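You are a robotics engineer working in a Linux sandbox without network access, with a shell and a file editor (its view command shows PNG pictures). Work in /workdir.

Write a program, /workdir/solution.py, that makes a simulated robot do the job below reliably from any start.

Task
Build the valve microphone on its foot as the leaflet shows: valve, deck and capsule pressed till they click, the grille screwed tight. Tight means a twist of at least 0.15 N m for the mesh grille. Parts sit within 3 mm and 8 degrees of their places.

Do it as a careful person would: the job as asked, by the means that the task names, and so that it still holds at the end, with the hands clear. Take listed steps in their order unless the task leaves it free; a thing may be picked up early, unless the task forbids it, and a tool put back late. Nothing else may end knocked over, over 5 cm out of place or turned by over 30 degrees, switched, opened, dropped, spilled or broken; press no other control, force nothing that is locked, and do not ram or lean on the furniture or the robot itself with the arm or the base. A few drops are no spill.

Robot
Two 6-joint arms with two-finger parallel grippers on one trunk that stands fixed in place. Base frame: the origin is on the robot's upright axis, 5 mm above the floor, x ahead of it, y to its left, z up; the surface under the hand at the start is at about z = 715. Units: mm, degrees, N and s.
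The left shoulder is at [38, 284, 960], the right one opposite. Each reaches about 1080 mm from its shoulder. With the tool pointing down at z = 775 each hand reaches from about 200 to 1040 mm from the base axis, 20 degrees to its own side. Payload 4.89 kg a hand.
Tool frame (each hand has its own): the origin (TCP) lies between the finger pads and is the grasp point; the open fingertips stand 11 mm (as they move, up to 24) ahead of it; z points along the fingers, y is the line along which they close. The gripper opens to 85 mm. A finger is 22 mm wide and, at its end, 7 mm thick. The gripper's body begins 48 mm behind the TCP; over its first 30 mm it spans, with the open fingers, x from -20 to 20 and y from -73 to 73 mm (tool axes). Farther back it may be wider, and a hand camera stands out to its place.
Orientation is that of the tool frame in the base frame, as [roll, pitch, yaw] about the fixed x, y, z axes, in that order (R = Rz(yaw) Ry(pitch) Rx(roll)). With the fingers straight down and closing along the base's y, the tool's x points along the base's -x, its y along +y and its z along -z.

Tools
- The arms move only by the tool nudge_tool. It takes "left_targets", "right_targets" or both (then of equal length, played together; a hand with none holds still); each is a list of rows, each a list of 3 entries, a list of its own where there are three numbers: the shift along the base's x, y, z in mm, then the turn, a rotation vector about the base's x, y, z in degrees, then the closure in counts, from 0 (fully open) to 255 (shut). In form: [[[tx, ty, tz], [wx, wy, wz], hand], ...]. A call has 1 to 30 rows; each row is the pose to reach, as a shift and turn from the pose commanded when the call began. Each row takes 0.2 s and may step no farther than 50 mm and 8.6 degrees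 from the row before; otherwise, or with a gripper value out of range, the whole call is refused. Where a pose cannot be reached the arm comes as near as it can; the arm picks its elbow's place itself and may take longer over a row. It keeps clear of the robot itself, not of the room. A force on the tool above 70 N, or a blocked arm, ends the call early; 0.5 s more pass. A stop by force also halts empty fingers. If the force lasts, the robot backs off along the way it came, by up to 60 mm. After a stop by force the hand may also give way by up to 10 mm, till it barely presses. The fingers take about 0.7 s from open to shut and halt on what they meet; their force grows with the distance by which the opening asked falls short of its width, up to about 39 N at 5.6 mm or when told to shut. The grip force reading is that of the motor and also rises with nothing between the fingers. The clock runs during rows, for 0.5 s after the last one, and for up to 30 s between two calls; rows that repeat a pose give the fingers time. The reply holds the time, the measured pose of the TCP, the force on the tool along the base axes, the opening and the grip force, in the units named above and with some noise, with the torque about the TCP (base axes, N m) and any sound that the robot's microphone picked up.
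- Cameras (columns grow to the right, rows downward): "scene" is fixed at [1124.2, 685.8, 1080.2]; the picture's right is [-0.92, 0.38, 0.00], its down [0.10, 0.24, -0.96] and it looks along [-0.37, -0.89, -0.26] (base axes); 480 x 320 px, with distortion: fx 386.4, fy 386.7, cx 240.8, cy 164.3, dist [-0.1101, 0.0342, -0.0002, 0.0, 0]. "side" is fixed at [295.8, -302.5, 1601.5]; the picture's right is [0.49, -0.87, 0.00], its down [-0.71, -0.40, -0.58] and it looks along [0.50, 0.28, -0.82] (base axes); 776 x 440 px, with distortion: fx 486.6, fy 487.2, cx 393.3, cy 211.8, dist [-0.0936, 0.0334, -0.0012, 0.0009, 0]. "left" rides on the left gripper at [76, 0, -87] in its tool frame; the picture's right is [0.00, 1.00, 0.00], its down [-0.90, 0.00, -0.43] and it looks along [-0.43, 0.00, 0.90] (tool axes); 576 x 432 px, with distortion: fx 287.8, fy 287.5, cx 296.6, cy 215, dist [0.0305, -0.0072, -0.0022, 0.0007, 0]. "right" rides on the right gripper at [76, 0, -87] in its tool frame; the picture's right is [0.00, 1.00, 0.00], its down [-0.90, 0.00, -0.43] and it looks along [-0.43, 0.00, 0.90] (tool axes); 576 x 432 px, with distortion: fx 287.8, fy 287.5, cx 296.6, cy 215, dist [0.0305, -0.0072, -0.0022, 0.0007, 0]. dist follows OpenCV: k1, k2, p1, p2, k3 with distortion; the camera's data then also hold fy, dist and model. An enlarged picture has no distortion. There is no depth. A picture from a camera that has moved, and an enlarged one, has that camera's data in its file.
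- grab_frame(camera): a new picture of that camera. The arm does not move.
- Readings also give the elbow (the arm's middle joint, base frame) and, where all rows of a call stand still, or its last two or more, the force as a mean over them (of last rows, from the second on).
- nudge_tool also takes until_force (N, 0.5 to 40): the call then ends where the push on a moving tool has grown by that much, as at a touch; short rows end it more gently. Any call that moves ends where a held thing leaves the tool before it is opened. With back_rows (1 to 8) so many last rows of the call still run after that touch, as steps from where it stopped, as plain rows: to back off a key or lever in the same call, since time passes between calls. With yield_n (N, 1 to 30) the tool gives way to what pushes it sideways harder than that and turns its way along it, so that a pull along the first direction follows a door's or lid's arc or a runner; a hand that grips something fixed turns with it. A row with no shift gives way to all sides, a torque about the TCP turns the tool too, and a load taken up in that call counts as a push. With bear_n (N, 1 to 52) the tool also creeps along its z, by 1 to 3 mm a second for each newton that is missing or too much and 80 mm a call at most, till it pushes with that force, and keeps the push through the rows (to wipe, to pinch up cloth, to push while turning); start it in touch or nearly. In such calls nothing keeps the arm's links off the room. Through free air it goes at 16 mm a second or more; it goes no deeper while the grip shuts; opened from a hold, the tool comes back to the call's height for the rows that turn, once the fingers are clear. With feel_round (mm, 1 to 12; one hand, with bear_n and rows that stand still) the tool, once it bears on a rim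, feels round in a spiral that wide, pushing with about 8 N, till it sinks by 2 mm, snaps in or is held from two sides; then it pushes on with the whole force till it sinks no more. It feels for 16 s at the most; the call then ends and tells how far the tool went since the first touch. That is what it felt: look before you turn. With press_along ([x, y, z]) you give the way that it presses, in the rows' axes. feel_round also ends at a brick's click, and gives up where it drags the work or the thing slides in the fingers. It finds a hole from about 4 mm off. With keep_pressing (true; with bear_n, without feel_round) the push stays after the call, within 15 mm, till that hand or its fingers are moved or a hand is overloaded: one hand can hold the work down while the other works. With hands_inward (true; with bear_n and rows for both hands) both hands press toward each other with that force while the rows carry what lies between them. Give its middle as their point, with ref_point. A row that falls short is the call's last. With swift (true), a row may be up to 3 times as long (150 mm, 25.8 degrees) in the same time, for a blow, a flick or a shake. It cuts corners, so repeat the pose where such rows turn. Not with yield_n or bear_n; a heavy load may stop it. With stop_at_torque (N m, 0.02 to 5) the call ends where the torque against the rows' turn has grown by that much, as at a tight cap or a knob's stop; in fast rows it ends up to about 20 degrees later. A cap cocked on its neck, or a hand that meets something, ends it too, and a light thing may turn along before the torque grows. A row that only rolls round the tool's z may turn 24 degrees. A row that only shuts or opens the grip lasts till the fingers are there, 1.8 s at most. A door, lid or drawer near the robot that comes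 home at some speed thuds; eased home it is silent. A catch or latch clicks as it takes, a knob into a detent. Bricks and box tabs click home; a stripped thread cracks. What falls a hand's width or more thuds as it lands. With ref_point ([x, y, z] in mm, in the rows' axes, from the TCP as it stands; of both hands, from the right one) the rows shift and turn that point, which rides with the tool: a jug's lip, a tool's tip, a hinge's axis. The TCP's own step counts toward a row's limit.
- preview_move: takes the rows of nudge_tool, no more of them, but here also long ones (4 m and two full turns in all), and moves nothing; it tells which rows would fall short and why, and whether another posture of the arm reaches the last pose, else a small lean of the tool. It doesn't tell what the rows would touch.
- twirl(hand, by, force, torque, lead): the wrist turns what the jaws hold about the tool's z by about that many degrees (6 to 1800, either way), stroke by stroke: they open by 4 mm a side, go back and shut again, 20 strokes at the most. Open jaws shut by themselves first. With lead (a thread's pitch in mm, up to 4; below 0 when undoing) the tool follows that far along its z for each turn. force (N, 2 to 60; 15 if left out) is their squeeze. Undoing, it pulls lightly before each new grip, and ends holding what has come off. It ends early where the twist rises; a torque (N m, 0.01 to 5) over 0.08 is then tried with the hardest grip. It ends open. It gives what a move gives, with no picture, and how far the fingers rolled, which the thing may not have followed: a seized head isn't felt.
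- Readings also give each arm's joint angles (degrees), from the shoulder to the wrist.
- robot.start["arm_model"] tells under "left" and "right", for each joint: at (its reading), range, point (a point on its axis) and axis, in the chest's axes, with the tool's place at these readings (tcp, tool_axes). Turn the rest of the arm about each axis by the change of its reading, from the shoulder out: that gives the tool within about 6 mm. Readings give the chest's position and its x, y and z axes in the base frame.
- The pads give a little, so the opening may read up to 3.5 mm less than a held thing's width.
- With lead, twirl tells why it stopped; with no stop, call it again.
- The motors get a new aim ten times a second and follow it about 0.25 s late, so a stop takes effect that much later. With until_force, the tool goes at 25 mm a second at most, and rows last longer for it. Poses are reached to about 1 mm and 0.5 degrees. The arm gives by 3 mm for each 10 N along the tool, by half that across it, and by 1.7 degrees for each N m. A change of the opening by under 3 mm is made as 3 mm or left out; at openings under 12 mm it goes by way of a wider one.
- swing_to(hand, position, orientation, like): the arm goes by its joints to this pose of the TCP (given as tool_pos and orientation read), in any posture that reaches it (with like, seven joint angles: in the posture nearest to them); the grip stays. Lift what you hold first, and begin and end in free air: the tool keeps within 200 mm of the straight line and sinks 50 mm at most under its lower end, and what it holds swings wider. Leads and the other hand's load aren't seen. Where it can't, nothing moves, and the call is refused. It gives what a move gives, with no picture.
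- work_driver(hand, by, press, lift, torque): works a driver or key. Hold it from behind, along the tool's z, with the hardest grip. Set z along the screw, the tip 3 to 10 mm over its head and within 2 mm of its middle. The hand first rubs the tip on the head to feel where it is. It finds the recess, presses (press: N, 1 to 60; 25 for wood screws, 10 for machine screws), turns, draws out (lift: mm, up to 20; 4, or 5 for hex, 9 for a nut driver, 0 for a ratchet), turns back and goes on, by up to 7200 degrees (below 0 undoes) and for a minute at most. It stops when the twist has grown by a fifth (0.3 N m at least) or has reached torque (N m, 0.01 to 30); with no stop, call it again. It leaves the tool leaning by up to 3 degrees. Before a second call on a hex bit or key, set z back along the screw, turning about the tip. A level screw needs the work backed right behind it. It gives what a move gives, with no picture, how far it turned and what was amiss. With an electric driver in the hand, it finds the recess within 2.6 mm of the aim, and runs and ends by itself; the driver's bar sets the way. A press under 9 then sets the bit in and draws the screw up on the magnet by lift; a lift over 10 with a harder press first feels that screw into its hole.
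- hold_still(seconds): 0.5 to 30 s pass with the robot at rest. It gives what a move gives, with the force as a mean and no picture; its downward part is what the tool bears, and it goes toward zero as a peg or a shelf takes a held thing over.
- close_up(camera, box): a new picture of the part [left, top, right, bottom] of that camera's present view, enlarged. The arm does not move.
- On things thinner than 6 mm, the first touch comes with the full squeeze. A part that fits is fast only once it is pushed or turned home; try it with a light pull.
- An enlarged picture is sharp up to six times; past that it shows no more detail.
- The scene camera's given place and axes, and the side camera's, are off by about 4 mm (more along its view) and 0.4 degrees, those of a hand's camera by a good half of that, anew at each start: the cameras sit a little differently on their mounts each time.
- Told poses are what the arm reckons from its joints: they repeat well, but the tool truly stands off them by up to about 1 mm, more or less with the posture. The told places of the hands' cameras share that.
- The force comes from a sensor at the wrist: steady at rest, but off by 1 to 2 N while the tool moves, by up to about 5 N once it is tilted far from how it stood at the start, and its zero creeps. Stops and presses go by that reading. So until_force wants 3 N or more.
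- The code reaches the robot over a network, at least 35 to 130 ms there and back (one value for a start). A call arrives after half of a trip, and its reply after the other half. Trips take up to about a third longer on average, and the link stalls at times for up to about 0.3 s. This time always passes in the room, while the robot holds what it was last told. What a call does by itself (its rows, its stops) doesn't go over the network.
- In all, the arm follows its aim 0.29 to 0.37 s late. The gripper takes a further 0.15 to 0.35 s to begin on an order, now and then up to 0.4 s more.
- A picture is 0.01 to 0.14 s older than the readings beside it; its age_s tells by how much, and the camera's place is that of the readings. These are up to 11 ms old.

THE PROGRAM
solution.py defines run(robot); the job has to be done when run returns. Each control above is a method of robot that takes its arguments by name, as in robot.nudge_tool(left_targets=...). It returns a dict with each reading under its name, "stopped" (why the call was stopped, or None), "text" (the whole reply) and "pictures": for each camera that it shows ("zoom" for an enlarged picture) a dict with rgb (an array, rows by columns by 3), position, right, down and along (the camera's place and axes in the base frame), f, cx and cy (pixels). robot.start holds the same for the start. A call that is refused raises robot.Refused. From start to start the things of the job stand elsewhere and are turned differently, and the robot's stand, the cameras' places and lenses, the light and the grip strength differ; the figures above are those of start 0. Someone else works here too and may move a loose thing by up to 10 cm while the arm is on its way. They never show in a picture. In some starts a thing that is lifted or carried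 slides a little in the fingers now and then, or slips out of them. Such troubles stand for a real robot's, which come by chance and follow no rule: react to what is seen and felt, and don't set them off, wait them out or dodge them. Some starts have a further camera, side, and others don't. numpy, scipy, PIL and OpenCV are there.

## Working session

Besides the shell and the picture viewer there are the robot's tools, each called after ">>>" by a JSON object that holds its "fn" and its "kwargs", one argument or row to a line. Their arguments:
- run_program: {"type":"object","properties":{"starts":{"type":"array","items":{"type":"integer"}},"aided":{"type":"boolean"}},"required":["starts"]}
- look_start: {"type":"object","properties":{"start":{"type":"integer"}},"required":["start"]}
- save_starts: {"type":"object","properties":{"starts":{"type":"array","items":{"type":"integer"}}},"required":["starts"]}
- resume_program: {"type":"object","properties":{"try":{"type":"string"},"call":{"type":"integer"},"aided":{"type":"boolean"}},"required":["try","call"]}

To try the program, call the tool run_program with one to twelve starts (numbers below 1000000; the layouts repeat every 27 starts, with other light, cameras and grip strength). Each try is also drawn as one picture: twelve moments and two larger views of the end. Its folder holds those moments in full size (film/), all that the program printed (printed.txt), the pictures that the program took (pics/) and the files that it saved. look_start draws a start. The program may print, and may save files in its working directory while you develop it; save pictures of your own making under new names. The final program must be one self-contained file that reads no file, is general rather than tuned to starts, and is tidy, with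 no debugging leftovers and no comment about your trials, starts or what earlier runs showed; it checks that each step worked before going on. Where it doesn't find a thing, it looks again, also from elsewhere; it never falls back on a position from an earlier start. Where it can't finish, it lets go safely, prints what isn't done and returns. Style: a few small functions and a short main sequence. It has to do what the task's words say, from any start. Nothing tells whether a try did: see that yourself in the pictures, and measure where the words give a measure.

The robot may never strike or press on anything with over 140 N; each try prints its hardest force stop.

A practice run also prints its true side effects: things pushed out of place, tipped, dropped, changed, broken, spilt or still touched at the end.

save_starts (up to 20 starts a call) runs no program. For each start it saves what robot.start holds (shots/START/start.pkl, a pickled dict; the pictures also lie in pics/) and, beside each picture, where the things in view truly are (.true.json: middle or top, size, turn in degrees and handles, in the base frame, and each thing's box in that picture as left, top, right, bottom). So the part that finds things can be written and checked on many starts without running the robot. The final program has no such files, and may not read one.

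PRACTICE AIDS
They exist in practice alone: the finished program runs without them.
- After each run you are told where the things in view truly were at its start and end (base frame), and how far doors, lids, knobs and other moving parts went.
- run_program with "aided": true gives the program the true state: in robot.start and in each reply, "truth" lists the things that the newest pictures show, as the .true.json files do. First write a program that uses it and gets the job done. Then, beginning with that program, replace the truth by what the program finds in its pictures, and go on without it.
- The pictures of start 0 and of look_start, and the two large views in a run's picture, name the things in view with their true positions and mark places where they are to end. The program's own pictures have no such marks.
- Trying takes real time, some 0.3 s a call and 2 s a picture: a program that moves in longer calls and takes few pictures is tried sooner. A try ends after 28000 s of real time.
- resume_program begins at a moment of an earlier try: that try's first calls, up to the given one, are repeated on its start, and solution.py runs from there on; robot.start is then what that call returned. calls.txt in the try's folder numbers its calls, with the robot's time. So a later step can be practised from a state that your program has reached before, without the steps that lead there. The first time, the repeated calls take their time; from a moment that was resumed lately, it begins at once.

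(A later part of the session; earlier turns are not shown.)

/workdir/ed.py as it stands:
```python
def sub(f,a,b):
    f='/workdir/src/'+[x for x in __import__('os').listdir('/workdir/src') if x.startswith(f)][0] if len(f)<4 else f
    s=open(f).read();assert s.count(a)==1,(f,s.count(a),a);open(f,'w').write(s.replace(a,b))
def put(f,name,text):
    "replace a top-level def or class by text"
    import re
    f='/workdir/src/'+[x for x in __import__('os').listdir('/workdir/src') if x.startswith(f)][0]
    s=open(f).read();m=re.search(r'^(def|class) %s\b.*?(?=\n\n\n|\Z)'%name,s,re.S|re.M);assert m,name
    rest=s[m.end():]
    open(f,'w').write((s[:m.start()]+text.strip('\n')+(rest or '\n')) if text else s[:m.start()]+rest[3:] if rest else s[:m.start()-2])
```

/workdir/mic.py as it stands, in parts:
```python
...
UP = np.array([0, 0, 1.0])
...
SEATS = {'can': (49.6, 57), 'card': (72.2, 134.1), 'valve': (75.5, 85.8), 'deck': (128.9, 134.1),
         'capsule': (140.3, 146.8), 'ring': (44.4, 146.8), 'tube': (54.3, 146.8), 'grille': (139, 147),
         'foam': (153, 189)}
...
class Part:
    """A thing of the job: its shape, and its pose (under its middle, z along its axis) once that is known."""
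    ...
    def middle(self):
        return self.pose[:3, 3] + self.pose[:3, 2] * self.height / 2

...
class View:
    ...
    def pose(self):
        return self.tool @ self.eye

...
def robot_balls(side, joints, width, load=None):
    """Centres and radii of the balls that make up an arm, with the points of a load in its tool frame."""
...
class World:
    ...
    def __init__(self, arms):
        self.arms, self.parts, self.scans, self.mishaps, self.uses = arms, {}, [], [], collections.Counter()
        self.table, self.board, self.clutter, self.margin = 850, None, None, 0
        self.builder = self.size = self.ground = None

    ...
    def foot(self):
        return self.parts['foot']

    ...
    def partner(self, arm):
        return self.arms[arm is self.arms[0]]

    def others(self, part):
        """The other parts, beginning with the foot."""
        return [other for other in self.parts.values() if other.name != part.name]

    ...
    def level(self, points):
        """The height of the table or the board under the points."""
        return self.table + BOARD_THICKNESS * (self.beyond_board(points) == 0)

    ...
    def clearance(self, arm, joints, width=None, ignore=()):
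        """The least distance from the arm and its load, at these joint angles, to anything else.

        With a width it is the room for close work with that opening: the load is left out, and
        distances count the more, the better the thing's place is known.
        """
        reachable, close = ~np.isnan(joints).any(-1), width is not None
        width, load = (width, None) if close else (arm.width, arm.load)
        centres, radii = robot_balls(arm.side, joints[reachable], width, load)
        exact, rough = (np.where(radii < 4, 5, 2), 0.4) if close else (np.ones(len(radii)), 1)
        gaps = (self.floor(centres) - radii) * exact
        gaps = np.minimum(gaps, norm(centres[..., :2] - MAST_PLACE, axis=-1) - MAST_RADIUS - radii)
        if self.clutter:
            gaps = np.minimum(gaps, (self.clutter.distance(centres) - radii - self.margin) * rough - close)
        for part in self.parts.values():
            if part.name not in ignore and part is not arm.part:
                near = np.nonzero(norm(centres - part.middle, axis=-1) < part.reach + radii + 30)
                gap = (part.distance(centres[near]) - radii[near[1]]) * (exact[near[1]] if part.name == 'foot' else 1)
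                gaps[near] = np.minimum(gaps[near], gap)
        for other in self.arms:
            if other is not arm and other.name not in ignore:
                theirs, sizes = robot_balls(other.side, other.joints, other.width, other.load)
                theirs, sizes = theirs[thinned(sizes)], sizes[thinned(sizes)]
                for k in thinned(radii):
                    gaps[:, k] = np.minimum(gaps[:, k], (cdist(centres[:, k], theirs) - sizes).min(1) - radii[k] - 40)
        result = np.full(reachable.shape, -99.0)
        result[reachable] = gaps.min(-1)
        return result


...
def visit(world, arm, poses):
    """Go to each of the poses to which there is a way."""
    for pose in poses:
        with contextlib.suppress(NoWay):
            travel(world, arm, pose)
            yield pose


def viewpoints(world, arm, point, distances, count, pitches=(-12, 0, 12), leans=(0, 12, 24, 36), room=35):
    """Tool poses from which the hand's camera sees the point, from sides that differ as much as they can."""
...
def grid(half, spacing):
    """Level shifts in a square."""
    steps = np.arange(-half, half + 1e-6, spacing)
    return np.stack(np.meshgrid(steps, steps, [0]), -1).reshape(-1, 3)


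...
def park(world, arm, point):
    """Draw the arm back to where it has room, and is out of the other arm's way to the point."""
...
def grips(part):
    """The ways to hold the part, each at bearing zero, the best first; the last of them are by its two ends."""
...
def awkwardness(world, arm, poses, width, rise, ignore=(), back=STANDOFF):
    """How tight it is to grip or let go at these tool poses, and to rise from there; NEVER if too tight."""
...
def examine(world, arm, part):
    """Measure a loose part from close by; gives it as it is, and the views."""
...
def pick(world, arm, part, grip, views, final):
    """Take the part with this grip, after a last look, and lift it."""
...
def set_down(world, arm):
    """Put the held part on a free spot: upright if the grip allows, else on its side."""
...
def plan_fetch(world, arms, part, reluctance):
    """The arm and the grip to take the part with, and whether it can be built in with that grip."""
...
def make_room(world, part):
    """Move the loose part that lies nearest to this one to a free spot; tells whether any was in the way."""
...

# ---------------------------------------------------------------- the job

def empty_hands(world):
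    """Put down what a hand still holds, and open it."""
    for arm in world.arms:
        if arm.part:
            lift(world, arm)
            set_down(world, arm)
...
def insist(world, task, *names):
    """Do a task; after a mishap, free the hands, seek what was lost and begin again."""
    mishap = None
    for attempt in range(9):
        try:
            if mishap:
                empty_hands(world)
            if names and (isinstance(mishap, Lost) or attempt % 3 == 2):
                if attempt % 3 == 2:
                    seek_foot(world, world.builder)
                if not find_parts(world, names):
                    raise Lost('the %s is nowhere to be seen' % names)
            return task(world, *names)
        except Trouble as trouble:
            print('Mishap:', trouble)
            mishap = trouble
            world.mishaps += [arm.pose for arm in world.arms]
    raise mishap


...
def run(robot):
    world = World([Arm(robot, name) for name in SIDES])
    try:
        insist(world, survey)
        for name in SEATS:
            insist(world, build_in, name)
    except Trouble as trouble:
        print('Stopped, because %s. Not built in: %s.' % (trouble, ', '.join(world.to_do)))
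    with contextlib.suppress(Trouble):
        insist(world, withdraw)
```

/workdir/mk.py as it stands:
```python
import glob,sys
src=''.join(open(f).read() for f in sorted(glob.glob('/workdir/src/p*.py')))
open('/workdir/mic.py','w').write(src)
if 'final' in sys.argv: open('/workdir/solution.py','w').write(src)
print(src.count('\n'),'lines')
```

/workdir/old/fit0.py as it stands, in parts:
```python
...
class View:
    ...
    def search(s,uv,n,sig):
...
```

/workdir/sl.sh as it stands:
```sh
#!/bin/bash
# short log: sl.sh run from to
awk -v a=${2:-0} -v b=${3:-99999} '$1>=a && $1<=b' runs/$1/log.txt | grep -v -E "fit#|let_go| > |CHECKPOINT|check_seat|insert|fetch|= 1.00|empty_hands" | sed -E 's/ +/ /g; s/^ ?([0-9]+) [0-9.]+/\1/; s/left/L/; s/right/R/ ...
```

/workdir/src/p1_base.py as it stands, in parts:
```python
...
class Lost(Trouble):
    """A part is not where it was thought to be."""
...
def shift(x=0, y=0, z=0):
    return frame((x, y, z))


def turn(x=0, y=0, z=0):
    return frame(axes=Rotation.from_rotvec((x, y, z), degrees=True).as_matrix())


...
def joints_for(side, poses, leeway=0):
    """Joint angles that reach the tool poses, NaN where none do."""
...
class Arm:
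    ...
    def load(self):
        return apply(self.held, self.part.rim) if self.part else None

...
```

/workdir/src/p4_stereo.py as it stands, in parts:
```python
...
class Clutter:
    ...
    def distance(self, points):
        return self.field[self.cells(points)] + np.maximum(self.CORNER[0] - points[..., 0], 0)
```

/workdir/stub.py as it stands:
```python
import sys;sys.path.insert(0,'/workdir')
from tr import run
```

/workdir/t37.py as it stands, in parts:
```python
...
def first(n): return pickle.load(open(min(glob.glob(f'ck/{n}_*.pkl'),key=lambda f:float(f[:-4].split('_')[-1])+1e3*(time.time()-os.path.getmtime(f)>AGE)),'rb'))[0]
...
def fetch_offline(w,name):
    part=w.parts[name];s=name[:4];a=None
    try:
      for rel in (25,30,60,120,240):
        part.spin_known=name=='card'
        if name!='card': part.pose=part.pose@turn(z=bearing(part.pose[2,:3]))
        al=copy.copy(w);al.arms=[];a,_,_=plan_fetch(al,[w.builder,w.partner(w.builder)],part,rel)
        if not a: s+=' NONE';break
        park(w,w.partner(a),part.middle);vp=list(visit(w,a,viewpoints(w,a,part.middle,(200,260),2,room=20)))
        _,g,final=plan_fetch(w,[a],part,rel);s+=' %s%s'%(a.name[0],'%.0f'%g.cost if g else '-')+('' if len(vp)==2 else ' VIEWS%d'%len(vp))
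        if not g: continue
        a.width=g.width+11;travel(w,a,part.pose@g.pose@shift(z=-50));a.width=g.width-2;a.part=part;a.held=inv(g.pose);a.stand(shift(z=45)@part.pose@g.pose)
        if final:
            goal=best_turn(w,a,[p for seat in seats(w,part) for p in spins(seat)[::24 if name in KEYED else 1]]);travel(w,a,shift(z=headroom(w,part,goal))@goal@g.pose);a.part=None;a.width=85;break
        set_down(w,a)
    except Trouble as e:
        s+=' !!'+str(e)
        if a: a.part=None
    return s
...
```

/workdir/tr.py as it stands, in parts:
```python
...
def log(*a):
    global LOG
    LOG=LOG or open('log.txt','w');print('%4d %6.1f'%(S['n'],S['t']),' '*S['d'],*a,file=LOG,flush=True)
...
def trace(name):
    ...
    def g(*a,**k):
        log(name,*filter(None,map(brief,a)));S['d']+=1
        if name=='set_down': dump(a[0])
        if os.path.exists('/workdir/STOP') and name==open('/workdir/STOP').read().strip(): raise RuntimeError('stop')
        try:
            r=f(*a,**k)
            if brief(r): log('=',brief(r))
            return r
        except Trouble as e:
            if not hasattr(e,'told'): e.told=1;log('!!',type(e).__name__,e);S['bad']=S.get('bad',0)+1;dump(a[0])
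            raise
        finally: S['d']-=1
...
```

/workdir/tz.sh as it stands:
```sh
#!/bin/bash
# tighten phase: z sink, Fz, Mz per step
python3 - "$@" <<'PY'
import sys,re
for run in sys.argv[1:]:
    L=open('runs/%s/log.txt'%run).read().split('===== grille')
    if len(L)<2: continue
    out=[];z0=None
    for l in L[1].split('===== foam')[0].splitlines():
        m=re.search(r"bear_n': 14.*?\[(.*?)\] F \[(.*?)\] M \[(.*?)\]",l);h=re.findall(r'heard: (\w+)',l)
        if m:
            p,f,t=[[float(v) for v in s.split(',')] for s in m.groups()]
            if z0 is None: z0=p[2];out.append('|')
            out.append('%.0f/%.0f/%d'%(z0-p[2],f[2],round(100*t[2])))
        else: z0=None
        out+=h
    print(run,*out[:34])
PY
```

View /workdir/v/m1.png

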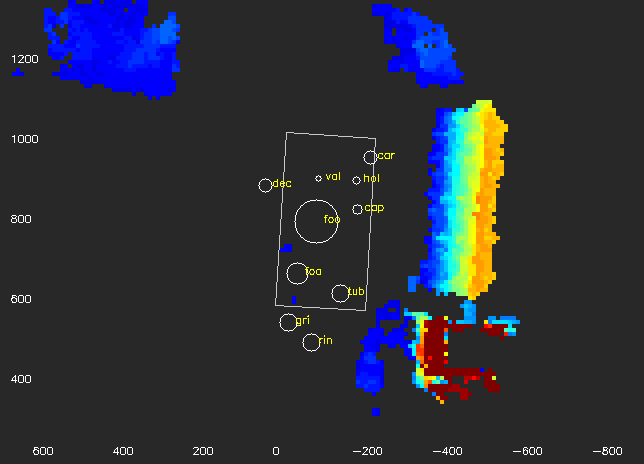

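```bash
cd /workdir && cat src/p4_stereo.py | sed -n '60,120p'; cat > t39.py <<'EOF'
from t37 import *
for n in (6,33,60):
  for f in sorted(glob.glob(f'ck/{n}_*.pkl'),key=lambda f:float(f[:-4].split('_')[-1]))[:2]:
    w=pickle.load(open(f,'rb'))[0];p=w.parts['card'];arm=w.arms[1];res=[];w.mishaps=[]
    p.pose=shift(*p.middle)@turn(*np.degrees(np.cross(p.pose[:3,2],UP))*np.sign(p.pose[2,2]))@shift(*-p.middle)@p.pose
    al=copy.copy(w);al.arms=[];al.clutter=None
    for g in grips(p):
        poses=p.pose@BEARINGS@g.pose;a=awkwardness(al,arm,poses,g.width,45,[p.name,'can'])
        for k in np.flatnonzero(a<NEVER):
            q=joints_for(arm.side,np.array([poses[k],poses[k]@shift(z=-50),shift(z=45)@poses[k]]));c,r=robot_balls(arm.side,q,g.width)
            res.append((round((w.clutter.distance(c)-r).min()),round(g.cost+a[k]),q[0].round().tolist()))
    print(f,sorted(res)[::-1][:3],sorted(res,key=lambda x:x[1]+1e3*(x[0]<-12))[0])
EOF
python3 t39.py
```

```text
def cloud(scans):
    """The points that, like their neighbours, no other scan contradicts."""
    points = np.vstack([scan.points for scan in scans])
    votes = sum(scan.votes(points) for scan in scans)
    tree = cKDTree(points)
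    nearby = np.concatenate([votes[tree.query(some, 30)[1]].mean(1) for some in np.array_split(points, 20)])
    return points[(votes > 0) & (nearby > 0.7)]


def table_height(points):
    near = points[(points[:, 0] < 950) & (abs(points[:, 2] - 720) < 50), 2]
    counts, levels = np.histogram(near, np.arange(670, 771))
    counts = ndimage.gaussian_filter1d(counts * 1.0, 1.5)
    peaks = (counts == ndimage.maximum_filter1d(counts, 7)) & (counts > 0.4 * counts.max())
    return levels[peaks.argmax()] + 0.5


def distance_field(solid):
    """How many cells each cell is from the nearest solid one."""
    flat = np.array([cv2.distanceTransform(np.uint8(~layer), cv2.DIST_L2, 0) ** 2 for layer in solid])
    layers = np.arange(len(solid), dtype='f4')[:, None, None]
    return np.sqrt([(flat + (layers - layer) ** 2).min(0) for layer in layers])


class Clutter:
    """All that stands on the bench, as solid cells. A tall thing whose top was not seen is taken to go on upward."""
    CELL, CORNER, SHAPE = 10, np.array([200, -1000, 680]), (116, 201, 83)

    def __init__(self, points, table, scans):
        counts = np.zeros(self.SHAPE, 'f4')
        np.add.at(counts, self.cells(points[points[:, 2] > table + 28]), 1)
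        solid = (counts > 0) & (ndimage.uniform_filter(counts, 3) * 27 > 11.5)
        groups = ndimage.label(ndimage.maximum_filter(solid, (5, 5, 9)))[0]
        levels = self.CORNER[2] + self.CELL * np.arange(self.SHAPE[2])
        solid &= np.isin(groups, groups[..., levels < table + 100])
        tops = (levels * solid).max(-1)
        high = np.argwhere(tops > table + 110)
        feet = np.c_[self.CORNER[:2] + self.CELL * high, tops[tuple(high.T)]]
        above = (feet[:, None] + UP * np.arange(20, 200, 10)[:, None]).reshape(-1, 3)
        seen_through = sum(scan.votes(above) < 0 for scan in scans).reshape(-1, 18).sum(1) > 2
        open_ended = tuple(high[~seen_through].T)
        solid[open_ended] |= levels > tops[open_ended][:, None]
        tops[open_ended] = levels[-1]
        self.towers = self.CORNER[:2] + self.CELL * np.argwhere(tops > table + 300)
        bridged = ndimage.minimum_filter1d(ndimage.maximum_filter1d(solid | (levels < table), 31), 23)
        self.solid = bridged & (levels <= tops[..., None])
        self.field = self.CELL * distance_field(self.solid)

    def cells(self, points):
        cells = np.clip(((points - self.CORNER) / self.CELL + 0.5).astype(int), 0, np.array(self.SHAPE) - 1)
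        return tuple(np.moveaxis(cells, -1, 0))

    def distance(self, points):
        return self.field[self.cells(points)] + np.maximum(self.CORNER[0] - points[..., 0], 0)
ck/6_170.5.pkl [(6, 34, [15.0, 78.0, 30.0, 119.0, 46.0, -106.0]), (6, 21, [15.0, 78.0, 30.0, 120.0, 46.0, -106.0]), (-4, 43, [15.0, 74.0, 40.0, 132.0, 48.0, 64.0])] (-4, 14, [14.0, 74.0, 39.0, 131.0, 51.0, -116.0])
ck/6_172.7.pkl [(-4, 35, [15.0, 78.0, 30.0, 119.0, 46.0, -106.0]), (-4, 22, [15.0, 78.0, 30.0, 120.0, 46.0, -106.0]), (-13, 51, [15.0, 74.0, 40.0, 133.0, 48.0, 64.0])] (-4, 22, [15.0, 78.0, 30.0, 120.0, 46.0, -106.0])
ck/33_181.6.pkl [(-3, 34, [15.0, 78.0, 30.0, 119.0, 46.0, -106.0]), (-3, 22, [15.0, 78.0, 30.0, 119.0, 46.0, -106.0]), (-10, 45, [15.0, 74.0, 40.0, 132.0, 48.0, 64.0])] (-3, 22, [15.0, 78.0, 30.0, 119.0, 46.0, -106.0])
ck/33_442.9.pkl [(-3, 35, [15.0, 78.0, 30.0, 119.0, 46.0, -106.0]), (-3, 22, [15.0, 78.0, 30.0, 120.0, 46.0, -106.0]), (-10, 53, [15.0, 74.0, 40.0, 132.0, 48.0, 64.0])] (-3, 22, [15.0, 78.0, 30.0, 120.0, 46.0, -106.0])
ck/60_198.7.pkl [(6, 35, [15.0, 78.0, 30.0, 119.0, 46.0, -105.0]), (6, 22, [15.0, 79.0, 30.0, 119.0, 46.0, -105.0]), (-4, 30, [14.0, 78.0, 30.0, 118.0, 49.0, -106.0])] (-4, 15, [14.0, 78.0, 30.0, 118.0, 49.0, -106.0])
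ck/60_204.1.pkl [(16, 34, [15.0, 78.0, 30.0, 119.0, 46.0, -105.0]), (16, 21, [15.0, 78.0, 30.0, 119.0, 46.0, -105.0]), (6, 30, [14.0, 77.0, 30.0, 118.0, 49.0, -106.0])] (-4, 13, [13.0, 77.0, 29.0, 115.0, 55.0, -106.0])
```

```bash
cd /workdir && python3 - <<'EOF'
from ed import *
sub('p5','self.table, self.board, self.clutter, self.margin = 850, None, None, 0','self.table, self.board, self.clutter, self.margin, self.daring = 850, None, None, 0, 0')
sub('p5','''            gaps = np.minimum(gaps, (self.clutter.distance(centres) - radii - self.margin) * rough - close)
''','''            margin = self.margin + close * (2.5 - self.daring)
            gaps = np.minimum(gaps, (self.clutter.distance(centres) - radii - margin) * rough)
''')
put('p9','fetch','''def choose_arm(world, part, reluctance):
    """The arm that is to take the part, or None. If neither has room, less is allowed for the blur of the clutter."""
    for daring in (0, 10, 20):
        world.daring = daring
        armless = copy.copy(world)
        armless.arms = []
        arm, _, _ = plan_fetch(armless, [world.builder, world.partner(world.builder)], part, reluctance)
        if arm:
            return arm
    return None


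def fetch(world, name, may_clear=True):
    """End with the part in the building hand, held so that it can be built in; turn or pass it over if need be."""
    for reluctance in (25, 30, 40, 60, 120, 240):
        arm = choose_arm(world, world.parts[name], reluctance)
        if not arm:
            if may_clear and make_room(world, world.parts[name]):
                continue
            break
        park(world, world.partner(arm), world.parts[name].middle)
        part, views = examine(world, arm, world.parts[name])
        _, grip, final = plan_fetch(world, [arm], part, reluctance)
        if grip:
            pick(world, arm, part, grip, views, final)
            if final:
                return
            set_down(world, arm)
    raise Lost('the %s cannot be gripped where it seems to be' % name)
''')
sub('/workdir/t37.py',"al=copy.copy(w);al.arms=[];a,_,_=plan_fetch(al,[w.builder,w.partner(w.builder)],part,rel)","a=choose_arm(w,part,rel);s+=' D%d'%w.daring if w.daring else ''")
sub('/workdir/t37.py',"vp=list(visit(w,a,viewpoints(w,a,part.middle,(200,260),2,room=20)))","vp=list(visit(w,a,viewpoints(w,a,part.middle,(200,260),2,room=20))) or list(visit(w,a,viewpoints(w,a,part.middle,(330,400),2,room=12)))")
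open('/workdir/dev.py','a').write('World.daring=0\n')
EOF
python3 mk.py; python3 t37.py 60 33 6
cat > t40.py <<'EOF'
"parts moved at random: is there still a plan?"
from t37 import *
for n in map(int,sys.argv[1:]):
    R=np.random.default_rng(n);out=[];tot=0
    for i,name in enumerate(SEATS):
      for rep in range(2):
        w=first(n);built=tuple(list(SEATS)[:i])
        for b in built: del w.parts[b]
        w.parts['foot']=Part('foot',w.size,w.foot.pose,built);p=w.parts[name]
        if abs(p.pose[2,2])>.995: p.pose=shift(*p.middle)@turn(*np.degrees(np.cross(p.pose[:3,2],UP))*np.sign(p.pose[2,2]))@shift(*-p.middle)@p.pose
        for _ in range(50):
            d=turn(z=R.uniform(0,360))[:3,0]*R.uniform(40,100);m=p.middle+d
            if (w.level(m+grid(1,2)*p.radius)==w.level(p.middle[None])).all() and all(norm((m-o.middle)[:2])>p.radius+o.radius+12 for o in w.others(p)) and w.clutter.distance(m[None])[0]>p.radius+15: break
        else: continue
        p.pose=shift(*d)@p.pose;w0=pickle.dumps(w);s=fetch_offline(w,name);tot+=1
        if re.search('NONE|!!|VIEWS0|-$',s): out.append(s+' %s'%m[:2].round());open(f'v/mv{n}_{name}.pkl','wb').write(w0)
    print(n,tot,*out,flush=True)
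EOF
(python3 t40.py 70 54 55 56 57 58 59 60 61 62 > o1 2>&1 &) ; (python3 t40.py 63 64 65 66 67 68 69 71 45 46 > o2 2>&1 &) ; sleep 480; cat o1 o2
```

```text
1839 lines
Still running in the background as job /tmp/bash_jobs.1000/d29cd277a16b (pid 4518).
```

```bash
cd /workdir; cat /tmp/bash_jobs.1000/d29cd277a16b/stdout /tmp/bash_jobs.1000/d29cd277a16b/stderr; ps aux | grep -E "t37|t40" | head; free -m
```

```text
1839 lines
60 can r26 l11|card D10 r31 !!there is no place to put the card down|valv l- l- l- l- l-|deck l12 l13 l13 l13 l13|caps l- VIEWS0 l- VIEWS0 l- VIEWS0 l- VIEWS0 l- VIEWS0|ring l27 l27 l26 l26 l26|tube l11 l8 l8 l8 l8|gril l21 l8 l7 l7 l7|foam l10 l9 627s
33 can r31 l11|card D10 r50 !!no clear way for the right arm|valv l13|deck l14|caps l13|ring l42|tube l11|gril l27 l21|foam l9 28s
Traceback (most recent call last):
  File "/workdir/t37.py", line 39, in <module>
    out.append(fetch_offline(w,name));built+=(name,);del w.parts[name];w.parts['foot']=Part('foot',w.size,w.foot.pose,built)
               ~~~~~~~~~~~~~^^^^^^^^
  File "/workdir/t37.py", line 20, in fetch_offline
    a=choose_arm(w,part,rel);s+=' D%d'%w.daring if w.daring else ''
  File "/workdir/mic.py", line 1511, in choose_arm
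    arm, _, _ = plan_fetch(armless, [world.builder, world.partner(world.builder)], part, reluctance)
                ~~~~~~~~~~^^^^^^^^^^^^^^^^^^^^^^^^^^^^^^^^^^^^^^^^^^^^^^^^^^^^^^^^^^^^^^^^^^^^^^^^^^
  File "/workdir/mic.py", line 1499, in plan_fetch
    grip = plan_grasp(world, arm, part, stands(world, arm, part, tilts) if tilts else seats(world, part))
  File "/workdir/mic.py", line 1258, in plan_grasp
    taking = grip.cost + 3 * world.uses[grip.kind] ** 2 + awkwardness(
                             ^^^^^^^^^^
AttributeError: 'World' object has no attribute 'uses'
agent     4763  0.0  0.0   4320  2600 ?        S    01:38   0:00 grep -E t37|t40
               total        used        free      shared  buff/cache   available
Mem:            3984         689        2643          13         933        3295
Swap:              0           0           0
```

```bash
cd /workdir && kill -- -$(cat /tmp/bash_jobs.1000/d29cd277a16b/pid); pkill -f t40.py; cat o1 o2; python3 - <<'EOF'
from ed import *
sub('p5','''            margin = self.margin + close * (2.5 - self.daring)
            gaps = np.minimum(gaps, (self.clutter.distance(centres) - radii - margin) * rough)
''','''            margin = self.margin - self.daring
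            gaps = np.minimum(gaps, (self.clutter.distance(centres) - radii - margin) * rough - close)
''')
sub('p9','for daring in (0, 10, 20):','for daring in (0, 20):')
EOF
python3 mk.py; (timeout 200 python3 t37.py 60 > o1 2>&1 &); timeout 200 python3 t37.py 33; sleep 10; cat o1
```

```text
70 18 caps D20 NONE [1060.  -64.]
54 18
55 18
56 18
57 18
58 18
63 18
64 17
65 18 can D20 NONE [1034.   -5.] caps D20 NONE [1070.  -84.] caps D20 NONE [1053.  -87.]
66 18
67 18
1839 lines
33 can r31 l11|card D20 r32 l10|valv l13|deck l14|caps l13|ring l42|tube l11|gril l27 l21|foam l9 27s
60 can r26 l11|card D20 r26 l13|valv l13|deck l8|caps l14|ring l23|tube l11|gril l20|foam l10 16s
```

```bash
cd /workdir && python3 - <<'EOF'
from ed import *
sub('p9',"        except Trouble as trouble:\n            print('Mishap:', trouble)","        except SETBACKS as trouble:\n            print('Mishap:', trouble)")
sub('p9',"    except Trouble as trouble:\n        print('Stopped","    except SETBACKS as trouble:\n        print('Stopped")
sub('p9',"    with contextlib.suppress(Trouble):\n        insist(world, withdraw)","    with contextlib.suppress(*SETBACKS):\n        insist(world, withdraw)")
sub('p9',"-- the job\n\n","-- the job\n\n# A measurement that has nothing to work on ends in a ValueError or an IndexError.\nSETBACKS = (Trouble, ValueError, IndexError)\n\n\n")
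sub('/workdir/tr.py',"        except Trouble as e:\n            if not hasattr(e,'told'): e.told=1;log('!!',type(e).__name__,e)","        except SETBACKS as e:\n            if not hasattr(e,'told'): e.told=1;log('!!',type(e).__name__,e,'' if isinstance(e,Trouble) else traceback.format_exc())")
EOF
python3 mk.py; cp stub.py solution.py; cp src/*.py bak/c13/; df -h /workdir | tail -1; du -sh ck runs; cat mk.py
```

```text
1843 lines
/dev/vda        252G   23G   59G  28% /
8.8G	ck
11G	runs
import glob,sys
src=''.join(open(f).read() for f in sorted(glob.glob('/workdir/src/p*.py')))
open('/workdir/mic.py','w').write(src)
if 'final' in sys.argv: open('/workdir/solution.py','w').write(src)
print(src.count('\n'),'lines')
```

>>> {"fn": "run_program", "kwargs": {
  "starts": [97,87,92,83,90,89,95,81,72,73]
}}

```text
start 97: the program ran to its end; ended at 1068 s after 673 calls; force stops 0; side effects: pressed on lead with the arm or base; picture: runs/091_start97/film.png
truly, at the start (base frame, mm): transformer can middle [966.0, -395.0, 751.0], turned -92.0 degrees; round circuit card middle [1040.0, -278.0, 735.0], turned -41.0 degrees; trim ring middle [640.0, -114.0, 733.0], turned 122.0 degrees; body tube middle [553.0, -308.0, 751.0], turned -93.0 degrees; foam windscreen middle [683.0, -360.0, 765.0], turned -173.0 degrees; miniature valve middle [910.0, -257.0, 762.0], turned 177.0 degrees; capsule deck middle [852.0, -129.0, 737.0], turned -121.0 degrees; microphone capsule middle [1043.0, -151.0, 738.0], turned -12.0 degrees; mesh grille middle [572.0, -222.0, 753.0], turned 169.0 degrees; coiled lead middle [397.0, -620.0, 1138.0], turned -93.0 degrees; yellow duster middle [477.0, -415.0, 746.0], its own corners [[383.0, -411.0, 729.0], [489.0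, -402.0, 729.0], [569.0, -487.0, 729.0], [392.0, -476.0, 729.0]], 30% lying open; microphone leaflet middle [846.0, -594.0, 861.0], turned 178.0 degrees; microphone foot middle [807.0, -251.0, 805.0], turned 177.0 degrees
truly, at the end (base frame, mm): transformer can middle [805.0, -250.0, 799.0], turned -25.0 degrees; round circuit card middle [805.0, -251.0, 817.0], turned -3.0 degrees; trim ring middle [806.0, -251.0, 788.0], turned -153.0 degrees; body tube middle [806.0, -251.0, 833.0], turned -80.0 degrees; foam windscreen middle [806.0, -251.0, 913.0], turned -166.0 degrees; miniature valve middle [805.0, -251.0, 835.0], turned -104.0 degrees; capsule deck middle [805.0, -251.0, 873.0], turned 177.0 degrees; microphone capsule middle [805.0, -251.0, 884.0], turned -30.0 degrees; mesh grille middle [805.0, -251.0, 898.0], turned 173.0 degrees; coiled lead middle [397.0, -620.0, 1138.0], turned -93.0 degrees; yellow duster middle [477.0, -415.0, 746.0], its own corners [[383.0, -411.0, 729.0], [489.0, -402.0, 729.0], [569.0, -487.0, 729.0], [392.0, -476.0, 729.0]], 30% lying open
Mishap: stopped in row 2 (right hand): the arm was blocked (forearm on something outside); the commanded pose is now the measured one
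Mishap: stopped in row 2 (right hand): the arm was blocked (forearm on something outside); the commanded pose is now the measured one
Mishap: stopped in row 2 (right hand): the arm was blocked (forearm on something outside); the commanded pose is now the measured one
Mishap: stopped in row 2 (right hand): the arm was blocked (forearm on something outside); the commanded pose is now the measured one
Mishap: stopped in row 2 (right hand): the arm was blocked (forearm on something outside); the commanded pose is now the measured one
built 9 t 1067.5 real 1259 gril@541 foam@639 MB 286

start 87: the program ran to its end; ended at 1197 s after 677 calls; force stops 0; side effects: none; picture: runs/091_start87/film.png
truly, at the start (base frame, mm): transformer can middle [966.0, -173.0, 752.0], turned -83.0 degrees; round circuit card middle [962.0, -222.0, 749.0], turned -167.0 degrees; trim ring middle [498.0, -75.0, 734.0], turned -8.0 degrees; body tube middle [620.0, -146.0, 782.0], turned 153.0 degrees; foam windscreen middle [672.0, -38.0, 767.0], turned 104.0 degrees; miniature valve middle [910.0, -92.0, 764.0], turned 177.0 degrees; capsule deck middle [890.0, 43.0, 738.0], turned -170.0 degrees; microphone capsule middle [832.0, -189.0, 751.0], turned 1.0 degrees; mesh grille middle [497.0, -11.0, 754.0], turned 90.0 degrees; coiled lead middle [390.0, -450.0, 1139.0], turned -93.0 degrees; yellow duster middle [471.0, -245.0, 747.0], its own corners [[377.0, -241.0, 730.0], [483.0, -232.0, 730.0], [563.0, -318.0, 730.0], [386.0, -306.0, 730.0]], 30% lying open
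truly, at the end (base frame, mm): transformer can middle [804.0, -85.0, 801.0], turned -31.0 degrees; round circuit card middle [804.0, -86.0, 818.0], turned 176.0 degrees; trim ring middle [803.0, -86.0, 789.0], turned -73.0 degrees; body tube middle [804.0, -86.0, 835.0], turned 158.0 degrees; foam windscreen middle [804.0, -87.0, 914.0], turned 102.0 degrees; miniature valve middle [804.0, -86.0, 836.0], turned -151.0 degrees; capsule deck middle [804.0, -86.0, 875.0], turned 177.0 degrees; microphone capsule middle [804.0, -86.0, 886.0], turned -2.0 degrees; mesh grille middle [804.0, -86.0, 900.0], turned 13.0 degrees; coiled lead middle [390.0, -450.0, 1139.0], turned -93.0 degrees; yellow duster middle [471.0, -245.0, 747.0], its own corners [[377.0, -241.0, 730.0], [483.0, -232.0, 730.0], [563.0, -318.0, 730.0], [386.0, -306.0, 730.0]], 30% lying open
Mishap: the fingers missed the card
built 9 t 1196.8 real 1368 gril@505 foam@641 MB 281

start 92: the program ran to its end; ended at 1147 s after 651 calls; force stops 0; side effects: none; picture: runs/091_start92/film.png
truly, at the start (base frame, mm): transformer can middle [966.0, -30.0, 741.0], turned -4.0 degrees; round circuit card middle [947.0, -170.0, 748.0], turned 169.0 degrees; trim ring middle [616.0, -25.0, 746.0], turned -130.0 degrees; body tube middle [655.0, -203.0, 785.0], turned -94.0 degrees; foam windscreen middle [582.0, -134.0, 768.0], turned 88.0 degrees; miniature valve middle [861.0, -130.0, 764.0], turned 176.0 degrees; capsule deck middle [731.0, -22.0, 747.0], turned 18.0 degrees; microphone capsule middle [1013.0, -162.0, 740.0], turned -138.0 degrees; mesh grille middle [504.0, -124.0, 756.0], turned -78.0 degrees; coiled lead middle [343.0, -483.0, 1140.0], turned -94.0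 degrees; yellow duster middle [427.0, -280.0, 747.0], its own corners [[333.0, -274.0, 731.0], [439.0, -266.0, 731.0], [518.0, -353.0, 731.0], [341.0, -339.0, 731.0]], 30% lying open
truly, at the end (base frame, mm): transformer can middle [760.0, -122.0, 805.0], turned -60.0 degrees; round circuit card middle [760.0, -123.0, 823.0], turned 175.0 degrees; trim ring middle [760.0, -123.0, 792.0], turned -136.0 degrees; body tube middle [760.0, -123.0, 841.0], turned -87.0 degrees; foam windscreen middle [761.0, -123.0, 927.0], turned 105.0 degrees; miniature valve middle [760.0, -123.0, 843.0], turned -151.0 degrees; capsule deck middle [760.0, -123.0, 884.0], turned -4.0 degrees; microphone capsule middle [760.0, -123.0, 896.0], turned -171.0 degrees; mesh grille middle [760.0, -123.0, 911.0], turned 76.0 degrees; coiled lead middle [343.0, -483.0, 1140.0], turned -94.0 degrees
Mishap: the can cannot be gripped where it seems to be
built 9 t 1146.7 real 1405 gril@497 foam@615 MB 282

start 83: the program ran to its end; ended at 1245 s after 739 calls; force stops 0; side effects: none; picture: runs/091_start83/film.png
truly, at the start (base frame, mm): transformer can middle [953.0, 403.0, 727.0], turned 89.0 degrees; round circuit card middle [825.0, 444.0, 731.0], turned 58.0 degrees; trim ring middle [659.0, 118.0, 733.0], turned 89.0 degrees; body tube middle [797.0, -22.0, 757.0], turned -81.0 degrees; foam windscreen middle [869.0, 133.0, 754.0], turned -94.0 degrees; miniature valve middle [773.0, 329.0, 750.0], turned -94.0 degrees; capsule deck middle [636.0, 278.0, 725.0], turned -41.0 degrees; microphone capsule middle [954.0, 306.0, 726.0], turned -149.0 degrees; mesh grille middle [713.0, -22.0, 741.0], turned -88.0 degrees; microphone foot middle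 [767.0, 225.0, 792.0], turned -94.0 degrees
truly, at the end (base frame, mm): transformer can middle [768.0, 224.0, 787.0], turned 6.0 degrees; round circuit card middle [768.0, 224.0, 804.0], turned 86.0 degrees; trim ring middle [768.0, 224.0, 775.0], turned 165.0 degrees; body tube middle [768.0, 224.0, 819.0], turned -66.0 degrees; foam windscreen middle [768.0, 224.0, 897.0], turned -83.0 degrees; miniature valve middle [768.0, 224.0, 821.0], turned -86.0 degrees; capsule deck middle [768.0, 224.0, 858.0], turned -94.0 degrees; microphone capsule middle [768.0, 224.0, 869.0], turned -147.0 degrees; mesh grille middle [768.0, 224.0, 883.0], turned 127.0 degrees
Mishap: the can has been moved
Mishap: the grille does not sit in the fingers as it should
built 9 t 1244.8 real 1510 gril@491 foam@706 MB 287

start 90: the program ran to its end; ended at 1012 s after 623 calls; force stops 0; side effects: none; picture: runs/091_start90/film.png
truly, at the start (base frame, mm): transformer can middle [970.0, -68.0, 733.0], turned -158.0 degrees; round circuit card middle [642.0, -23.0, 717.0], turned -133.0 degrees; trim ring middle [621.0, -397.0, 715.0], turned -156.0 degrees; body tube middle [648.0, -274.0, 761.0], turned 172.0 degrees; foam windscreen middle [755.0, -263.0, 747.0], turned -132.0 degrees; miniature valve middle [806.0, -53.0, 743.0], turned -132.0 degrees; capsule deck middle [834.0, -171.0, 731.0], turned -117.0 degrees; microphone capsule middle [925.0, 7.0, 724.0], turned 139.0 degrees; mesh grille middle [557.0, -132.0, 734.0], turned 24.0 degrees; yellow duster middle [657.0, -491.0, 728.0], its own corners [[596.0, -562.0, 711.0], [654.0, -473.0, 711.0], [771.0, -463.0, 711.0], [652.0, -595.0, 711.0]], 30% lying open; coiled lead middle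 [768.0, -681.0, 1121.0], turned -42.0 degrees; microphone foot middle [736.0, -131.0, 784.0], turned -132.0 degrees; microphone job board middle [754.0, -148.0, 717.0], turned -132.0 degrees; capsule holder middle [878.0, -117.0, 727.0], turned -132.0 degrees
truly, at the end (base frame, mm): transformer can middle [736.0, -131.0, 779.0], turned -122.0 degrees; round circuit card middle [736.0, -132.0, 796.0], turned -132.0 degrees; trim ring middle [736.0, -130.0, 768.0], turned -116.0 degrees; body tube middle [736.0, -131.0, 811.0], turned -175.0 degrees; foam windscreen middle [737.0, -132.0, 887.0], turned -128.0 degrees; miniature valve middle [736.0, -131.0, 813.0], turned -165.0 degrees; capsule deck middle [736.0, -131.0, 849.0], turned -133.0 degrees; microphone capsule middle [736.0, -131.0, 860.0], turned 34.0 degrees; mesh grille middle [736.0, -131.0, 873.0], turned 103.0 degrees; coiled lead middle [768.0, -681.0, 1121.0], turned -42.0 degrees
Mishap: the deck slipped out of the fingers
built 9 t 1011.9 real 1235 gril@492 foam@590 MB 282

start 89: the program ran to its end; ended at 907 s after 514 calls; force stops 0; side effects: none; picture: runs/091_start89/film.png
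truly, at the start (base frame, mm): transformer can middle [864.0, -215.0, 725.0], turned -35.0 degrees; round circuit card middle [914.0, 26.0, 733.0], turned -69.0 degrees; trim ring middle [521.0, -26.0, 719.0], turned -4.0 degrees; body tube middle [575.0, -307.0, 736.0], turned -36.0 degrees; foam windscreen middle [669.0, -200.0, 751.0], turned -168.0 degrees; miniature valve middle [807.0, 16.0, 748.0], turned -131.0 degrees; capsule deck middle [968.0, -19.0, 735.0], turned 9.0 degrees; microphone capsule middle [866.0, 143.0, 723.0], turned 89.0 degrees; mesh grille middle [455.0, -115.0, 738.0], turned 107.0 degrees; yellow duster middle [663.0, -429.0, 732.0], its own corners [[602.0, -501.0, 715.0], [660.0, -411.0, 715.0], [776.0, -400.0, 715.0], [659.0, -533.0, 715.0]], 30% lying open; coiled lead middle [776.0, -618.0, 1124.0], turned -41.0 degrees; microphone leaflet middle [1024.0, -294.0, 847.0], turned -132.0 degrees; microphone foot middle [735.0, -67.0, 789.0], turned -131.0 degrees; microphone job board middle [755.0, -84.0, 720.0], turned -131.0 degrees; capsule holder middle [886.0, -53.0, 731.0], turned -131.0 degrees
truly, at the end (base frame, mm): transformer can middle [735.0, -67.0, 783.0], turned 56.0 degrees; round circuit card middle [735.0, -67.0, 800.0], turned -132.0 degrees; trim ring middle [736.0, -68.0, 772.0], turned -9.0 degrees; body tube middle [735.0, -67.0, 816.0], turned -175.0 degrees; foam windscreen middle [735.0, -68.0, 893.0], turned -154.0 degrees; miniature valve middle [735.0, -67.0, 817.0], turned 167.0 degrees; capsule deck middle [736.0, -68.0, 854.0], turned 49.0 degrees; microphone capsule middle [736.0, -68.0, 865.0], turned 92.0 degrees; mesh grille middle [736.0, -68.0, 879.0], turned 5.0 degrees; coiled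 lead middle [776.0, -618.0, 1124.0], turned -41.0 degrees
built 9 t 906.8 real 1074 gril@375 foam@478 MB 259

start 95: the program ran to its end; ended at 1392 s after 869 calls; force stops 0; side effects: none; picture: runs/091_start95/film.png
truly, at the start (base frame, mm): transformer can middle [996.0, -200.0, 736.0], turned -92.0 degrees; round circuit card middle [984.0, -56.0, 732.0], turned 87.0 degrees; trim ring middle [518.0, -225.0, 730.0], turned -39.0 degrees; body tube middle [639.0, -278.0, 780.0], turned -143.0 degrees; foam windscreen middle [577.0, -81.0, 760.0], turned -35.0 degrees; miniature valve middle [869.0, -180.0, 760.0], turned 178.0 degrees; capsule deck middle [860.0, -27.0, 734.0], turned 24.0 degrees; microphone capsule middle [950.0, -299.0, 747.0], turned 99.0 degrees; mesh grille middle [633.0, -173.0, 763.0], turned 163.0 degrees; yellow duster middle [444.0, -346.0, 743.0], its own corners [[350.0, -343.0, 726.0], [455.0, -332.0, 726.0], [537.0, -416.0, 726.0], [360.0, -408.0, 726.0]], 30% lying open; coiled lead middle [367.0, -552.0, 1135.0], turned -92.0 degrees; microphone foot middle [771.0, -176.0, 805.0], turned 178.0 degrees
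truly, at the end (base frame, mm): transformer can middle [769.0, -174.0, 799.0], turned -67.0 degrees; round circuit card middle [769.0, -175.0, 818.0], turned 177.0 degrees; trim ring middle [769.0, -175.0, 787.0], turned -35.0 degrees; body tube middle [770.0, -174.0, 835.0], turned -136.0 degrees; foam windscreen middle [769.0, -175.0, 918.0], turned 131.0 degrees; miniature valve middle [769.0, -175.0, 836.0], turned -111.0 degrees; capsule deck middle [769.0, -175.0, 876.0], turned -3.0 degrees; microphone capsule middle [769.0, -175.0, 888.0], turned 134.0 degrees; mesh grille middle [769.0, -175.0, 903.0], turned -41.0 degrees; coiled lead middle [367.0, -552.0, 1135.0], turned -92.0 degrees; yellow duster middle [444.0, -346.0, 743.0], its own corners [[350.0, -343.0, 726.0], [455.0, -332.0, 726.0], [537.0, -416.0, 726.0], [360.0, -408.0, 726.0]], 30% lying open
Mishap: stopped in row 14 (right hand): the arm was blocked; the commanded pose is now the measured one
Mishap: the foam slipped out of the fingers
built 9 t 1391.9 real 1802 gril@399 foam@741 MB 282

start 81: the program ran to its end; ended at 930 s after 552 calls; force stops 0; side effects: none; picture: runs/091_start81/film.png
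truly, at the start (base frame, mm): transformer can middle [974.0, 111.0, 727.0], turned -136.0 degrees; round circuit card middle [714.0, 28.0, 723.0], turned -38.0 degrees; trim ring middle [582.0, -246.0, 721.0], turned 54.0 degrees; body tube middle [667.0, -282.0, 760.0], turned 162.0 degrees; foam windscreen middle [829.0, -211.0, 755.0], turned -53.0 degrees; miniature valve middle [884.0, 16.0, 751.0], turned -134.0 degrees; capsule deck middle [877.0, 109.0, 736.0], turned 45.0 degrees; microphone capsule middle [996.0, 10.0, 737.0], turned 98.0 degrees; mesh grille middle [629.0, -44.0, 742.0], turned 151.0 degrees; yellow duster middle [724.0, -417.0, 733.0], its own corners [[660.0, -485.0, 716.0], [721.0, -399.0, 716.0], [838.0, -393.0, 716.0], [715.0, -520.0, 716.0]], 30% lying open; coiled lead middle [828.0, -610.0, 1125.0], turned -44.0 degrees; microphone foot middle [813.0, -59.0, 799.0], turned -134.0 degrees
truly, at the end (base frame, mm): transformer can middle [815.0, -59.0, 792.0], turned -82.0 degrees; round circuit card middle [815.0, -60.0, 812.0], turned 46.0 degrees; trim ring middle [815.0, -60.0, 779.0], turned 156.0 degrees; body tube middle [815.0, -59.0, 830.0], turned -162.0 degrees; foam windscreen middle [815.0, -60.0, 918.0], turned -54.0 degrees; miniature valve middle [815.0, -60.0, 831.0], turned -108.0 degrees; capsule deck middle [815.0, -59.0, 874.0], turned 45.0 degrees; microphone capsule middle [815.0, -59.0, 886.0], turned 57.0 degrees; mesh grille middle [815.0, -59.0, 902.0], turned -156.0 degrees; coiled lead middle [828.0, -610.0, 1125.0], turned -44.0 degrees; yellow duster middle [724.0, -417.0, 733.0], its own corners [[660.0, -485.0, 716.0], [721.0, -399.0, 716.0], [838.0, -393.0, 716.0], [715.0, -520.0, 716.0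]], 30% lying open
built 9 t 929.9 real 1099 gril@406 foam@514 MB 260

start 72: the program ran to its end; ended at 910 s after 519 calls; force stops 0; side effects: none; picture: runs/091_start72/film.png
truly, at the start (base frame, mm): transformer can middle [934.0, 419.0, 735.0], turned -140.0 degrees; round circuit card middle [1023.0, 396.0, 731.0], turned -67.0 degrees; trim ring middle [698.0, 152.0, 740.0], turned -155.0 degrees; body tube middle [658.0, 71.0, 766.0], turned 42.0 degrees; foam windscreen middle [874.0, 33.0, 761.0], turned -39.0 degrees; miniature valve middle [959.0, 273.0, 758.0], turned -138.0 degrees; capsule deck middle [1053.0, 319.0, 744.0], turned 60.0 degrees; microphone capsule middle [851.0, 366.0, 734.0], turned -58.0 degrees; mesh grille middle [733.0, 41.0, 760.0], turned -139.0 degrees; yellow duster middle [765.0, -151.0, 742.0], its own corners [[696.0, -215.0, 725.0], [764.0, -133.0, 725.0], [881.0, -135.0, 725.0], [749.0, -254.0, 725.0]], 30% lying open; coiled lead middle [855.0, -351.0, 1134.0], turned -48.0 degrees
truly, at the end (base frame, mm): transformer can middle [879.0, 200.0, 796.0], turned 121.0 degrees; round circuit card middle [879.0, 200.0, 814.0], turned -138.0 degrees; trim ring middle [879.0, 200.0, 784.0], turned -129.0 degrees; body tube middle [880.0, 199.0, 831.0], turned 37.0 degrees; foam windscreen middle [880.0, 200.0, 913.0], turned -40.0 degrees; miniature valve middle [879.0, 200.0, 833.0], turned -85.0 degrees; capsule deck middle [879.0, 200.0, 872.0], turned 43.0 degrees; microphone capsule middle [879.0, 200.0, 883.0], turned -58.0 degrees; mesh grille middle [879.0, 200.0, 898.0], turned 92.0 degrees; coiled lead middle [855.0, -351.0, 1134.0], turned -48.0 degrees
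built 9 t 909.9 real 1077 gril@392 foam@484 MB 257

start 73: the program ran to its end; ended at 891 s after 525 calls; force stops 0; side effects: none; picture: runs/091_start73/film.png
truly, at the start (base frame, mm): transformer can middle [999.0, 49.0, 736.0], turned -40.0 degrees; round circuit card middle [992.0, 118.0, 730.0], turned 118.0 degrees; trim ring middle [604.0, -100.0, 727.0], turned -151.0 degrees; body tube middle [665.0, -37.0, 768.0], turned -175.0 degrees; foam windscreen middle [792.0, -172.0, 751.0], turned 122.0 degrees; miniature valve middle [871.0, 70.0, 748.0], turned -128.0 degrees; capsule deck middle [763.0, 117.0, 729.0], turned -132.0 degrees; microphone capsule middle [898.0, -125.0, 735.0], turned -66.0 degrees; mesh grille middle [647.0, -196.0, 744.0], turned 44.0 degrees; yellow duster middle [750.0, -379.0, 731.0], its own corners [[693.0, -454.0, 714.0], [746.0, -361.0, 714.0], [862.0, -344.0, 714.0], [752.0, -483.0, 714.0]], 30% lying open; coiled lead middle [873.0, -562.0, 1123.0], turned -38.0 degrees; microphone foot middle [805.0, -14.0, 793.0], turned -128.0 degrees; microphone job board middle [826.0, -30.0, 719.0], turned -128.0 degrees
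truly, at the end (base frame, mm): transformer can middle [804.0, -15.0, 787.0], turned 30.0 degrees; round circuit card middle [805.0, -14.0, 806.0], turned 50.0 degrees; trim ring middle [805.0, -14.0, 775.0], turned 27.0 degrees; body tube middle [805.0, -14.0, 823.0], turned 177.0 degrees; foam windscreen middle [804.0, -14.0, 908.0], turned 124.0 degrees; miniature valve middle [805.0, -14.0, 825.0], turned -104.0 degrees; capsule deck middle [805.0, -15.0, 865.0], turned -131.0 degrees; microphone capsule middle [805.0, -15.0, 877.0], turned -38.0 degrees; mesh grille middle [805.0, -15.0, 892.0], turned -147.0 degrees
built 9 t 890.9 real 1060 gril@378 foam@486 MB 256
```

```bash
cd /workdir; ./tz.sh $(ls runs | grep ^091) | cut -c1-260; ./sl.sh 091_start97 150 480 | cut -c1-1800; echo; ./sl.sh 091_start95 399 870 | cut -c1-900; ls runs/091_start9[57]/*.pkl
```

```text
091_start72 | 0/16/10 0/14/15 0/14/15 0/13/15 0/15/15 0/14/2 0/13/15 0/14/20 1/13/23 2/14/9 3/12/12 3/13/18 4/15/21 -1/16/23 -0/14/43
091_start73 | 0/8/4 -3/12/5 1/11/2 -5/14/15 -5/14/14 -5/14/15 -5/14/16 -5/14/18 -5/14/19 -5/13/17 -5/14/18 -5/14/19 -5/13/19 -5/14/18 -5/14/18 -5/14/16 -4/13/24 -4/14/25 -3/14/30 -3/14/31 -2/14/19 -1/14/12 -1/14/8 -4/13/8 -4/14/18 -4/14/36
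091_start81 | 0/14/5 0/13/9 2/14/5 3/13/6 4/14/9 0/14/15 0/14/17 1/14/17 1/14/17 1/14/19 2/14/19 2/14/19 2/14/16 3/12/3 4/14/12 4/14/16 -0/14/18 -0/14/19 -0/14/20 -0/14/48
091_start83
091_start87 | 0/13/11 0/14/12 1/13/10 1/13/11 2/13/14 2/13/12 3/13/7 4/12/-8 -0/15/13 -0/14/15 -0/14/14 -0/14/15 -0/13/16 -0/14/16 0/14/19 0/14/19 0/14/18 0/15/17 0/15/40
091_start89 pop snap | 0/13/17 1/14/16 1/14/19 1/13/17 1/14/18 1/15/16 1/14/17 2/14/19 3/13/20 4/13/20 -1/14/22 -0/14/29 0/13/27 1/14/29 2/14/33
091_start90 pop snap | 0/15/15 0/15/16 0/14/16 0/14/16 1/14/18 1/14/19 1/13/18 2/14/18 2/13/13 2/13/17 2/14/18 2/15/18 2/13/27 3/13/17 3/13/15 3/13/16 4/13/15 5/13/14 -0/14/13 pop snap | 0/15/39
091_start92 | 0/12/-1 3/11/-5 -2/15/12 -2/14/13 -2/13/14 -2/15/14 -2/14/15 -2/13/16 -2/15/18 -2/15/18 -2/13/18 -1/14/17 -1/14/19 -1/13/20 -1/14/19 -1/15/21 -1/15/24 -1/13/38
091_start95 pop snap | 0/14/-5 0/15/-4 0/15/-3 0/15/-4 0/13/-3 0/13/0 0/15/-6 1/14/-1 1/14/-5 3/13/-1 4/13/-1 4/13/2 0/15/-7 1/15/-5 1/13/-6 3/12/-8 4/14/-3 0/16/-4 0/15/-4 0/15/-5 0/14/-6 0/14/-3 0/13/-4 0/15/-2 0/13/0 0/15/0 0/13/-2 0/15/-1 0/15/-2 0/13/-1 0
091_start97 pop snap | 0/13/5 1/14/17 1/14/17 1/14/17 2/12/15 2/14/17 4/12/22 1/11/-8 3/12/-9 4/12/9 -2/13/15 -2/14/15 -2/13/18 -2/14/23 -1/14/36
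163 !! Trouble stopped in row 2 (R hand): the arm was blocked (forearm on something outsid|171 map_bench|239 find_foot|260 find_parts|309 R 0.9674951550938448 {'foot': [807.0, -251.0, 805.0], 'ring': [639.0, -115.0, 734.0], |310 ===== can|310 examine R can|316 pick R can 22/15 f1|324 lower R|336 way 1 ev 42|336 way -1 ev 38|337 way 1 ev 41|337 way -1 ev 38|338 ===== card|338 examine R card|343 pick R card 30/15 f1|351 lower R|365 ===== valve|365 examine R valve|371 pick R valve 0/6 f1|379 lower R|391 press R valve|402 ===== deck|402 examine R deck|408 pick R deck 0/6 f1|417 show_underside R|421 lower R|433 press R deck|443 ===== capsule|443 examine R capsule|448 pick R capsule 30/35 f1|456 lower R|468 press R capsule

399 ===== grille|399 examine L grille|404 pick L grille 15/9 f1|412 lower L|424 screw L grille|741 ===== foam|741 examine L foam|746 pick L foam 15/11 f1|754 !! Lost the foam slipped out of the fingers |760 find_parts|835 ===== foam|835 examine L foam|840 pick L foam -15/11 f1|849 lower L
runs/091_start95/w142.pkl
runs/091_start95/w149.pkl
runs/091_start95/w300.pkl
runs/091_start95/w754.pkl
runs/091_start97/w130.pkl
runs/091_start97/w163.pkl
runs/091_start97/w31.pkl
runs/091_start97/w64.pkl
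runs/091_start97/w97.pkl
```

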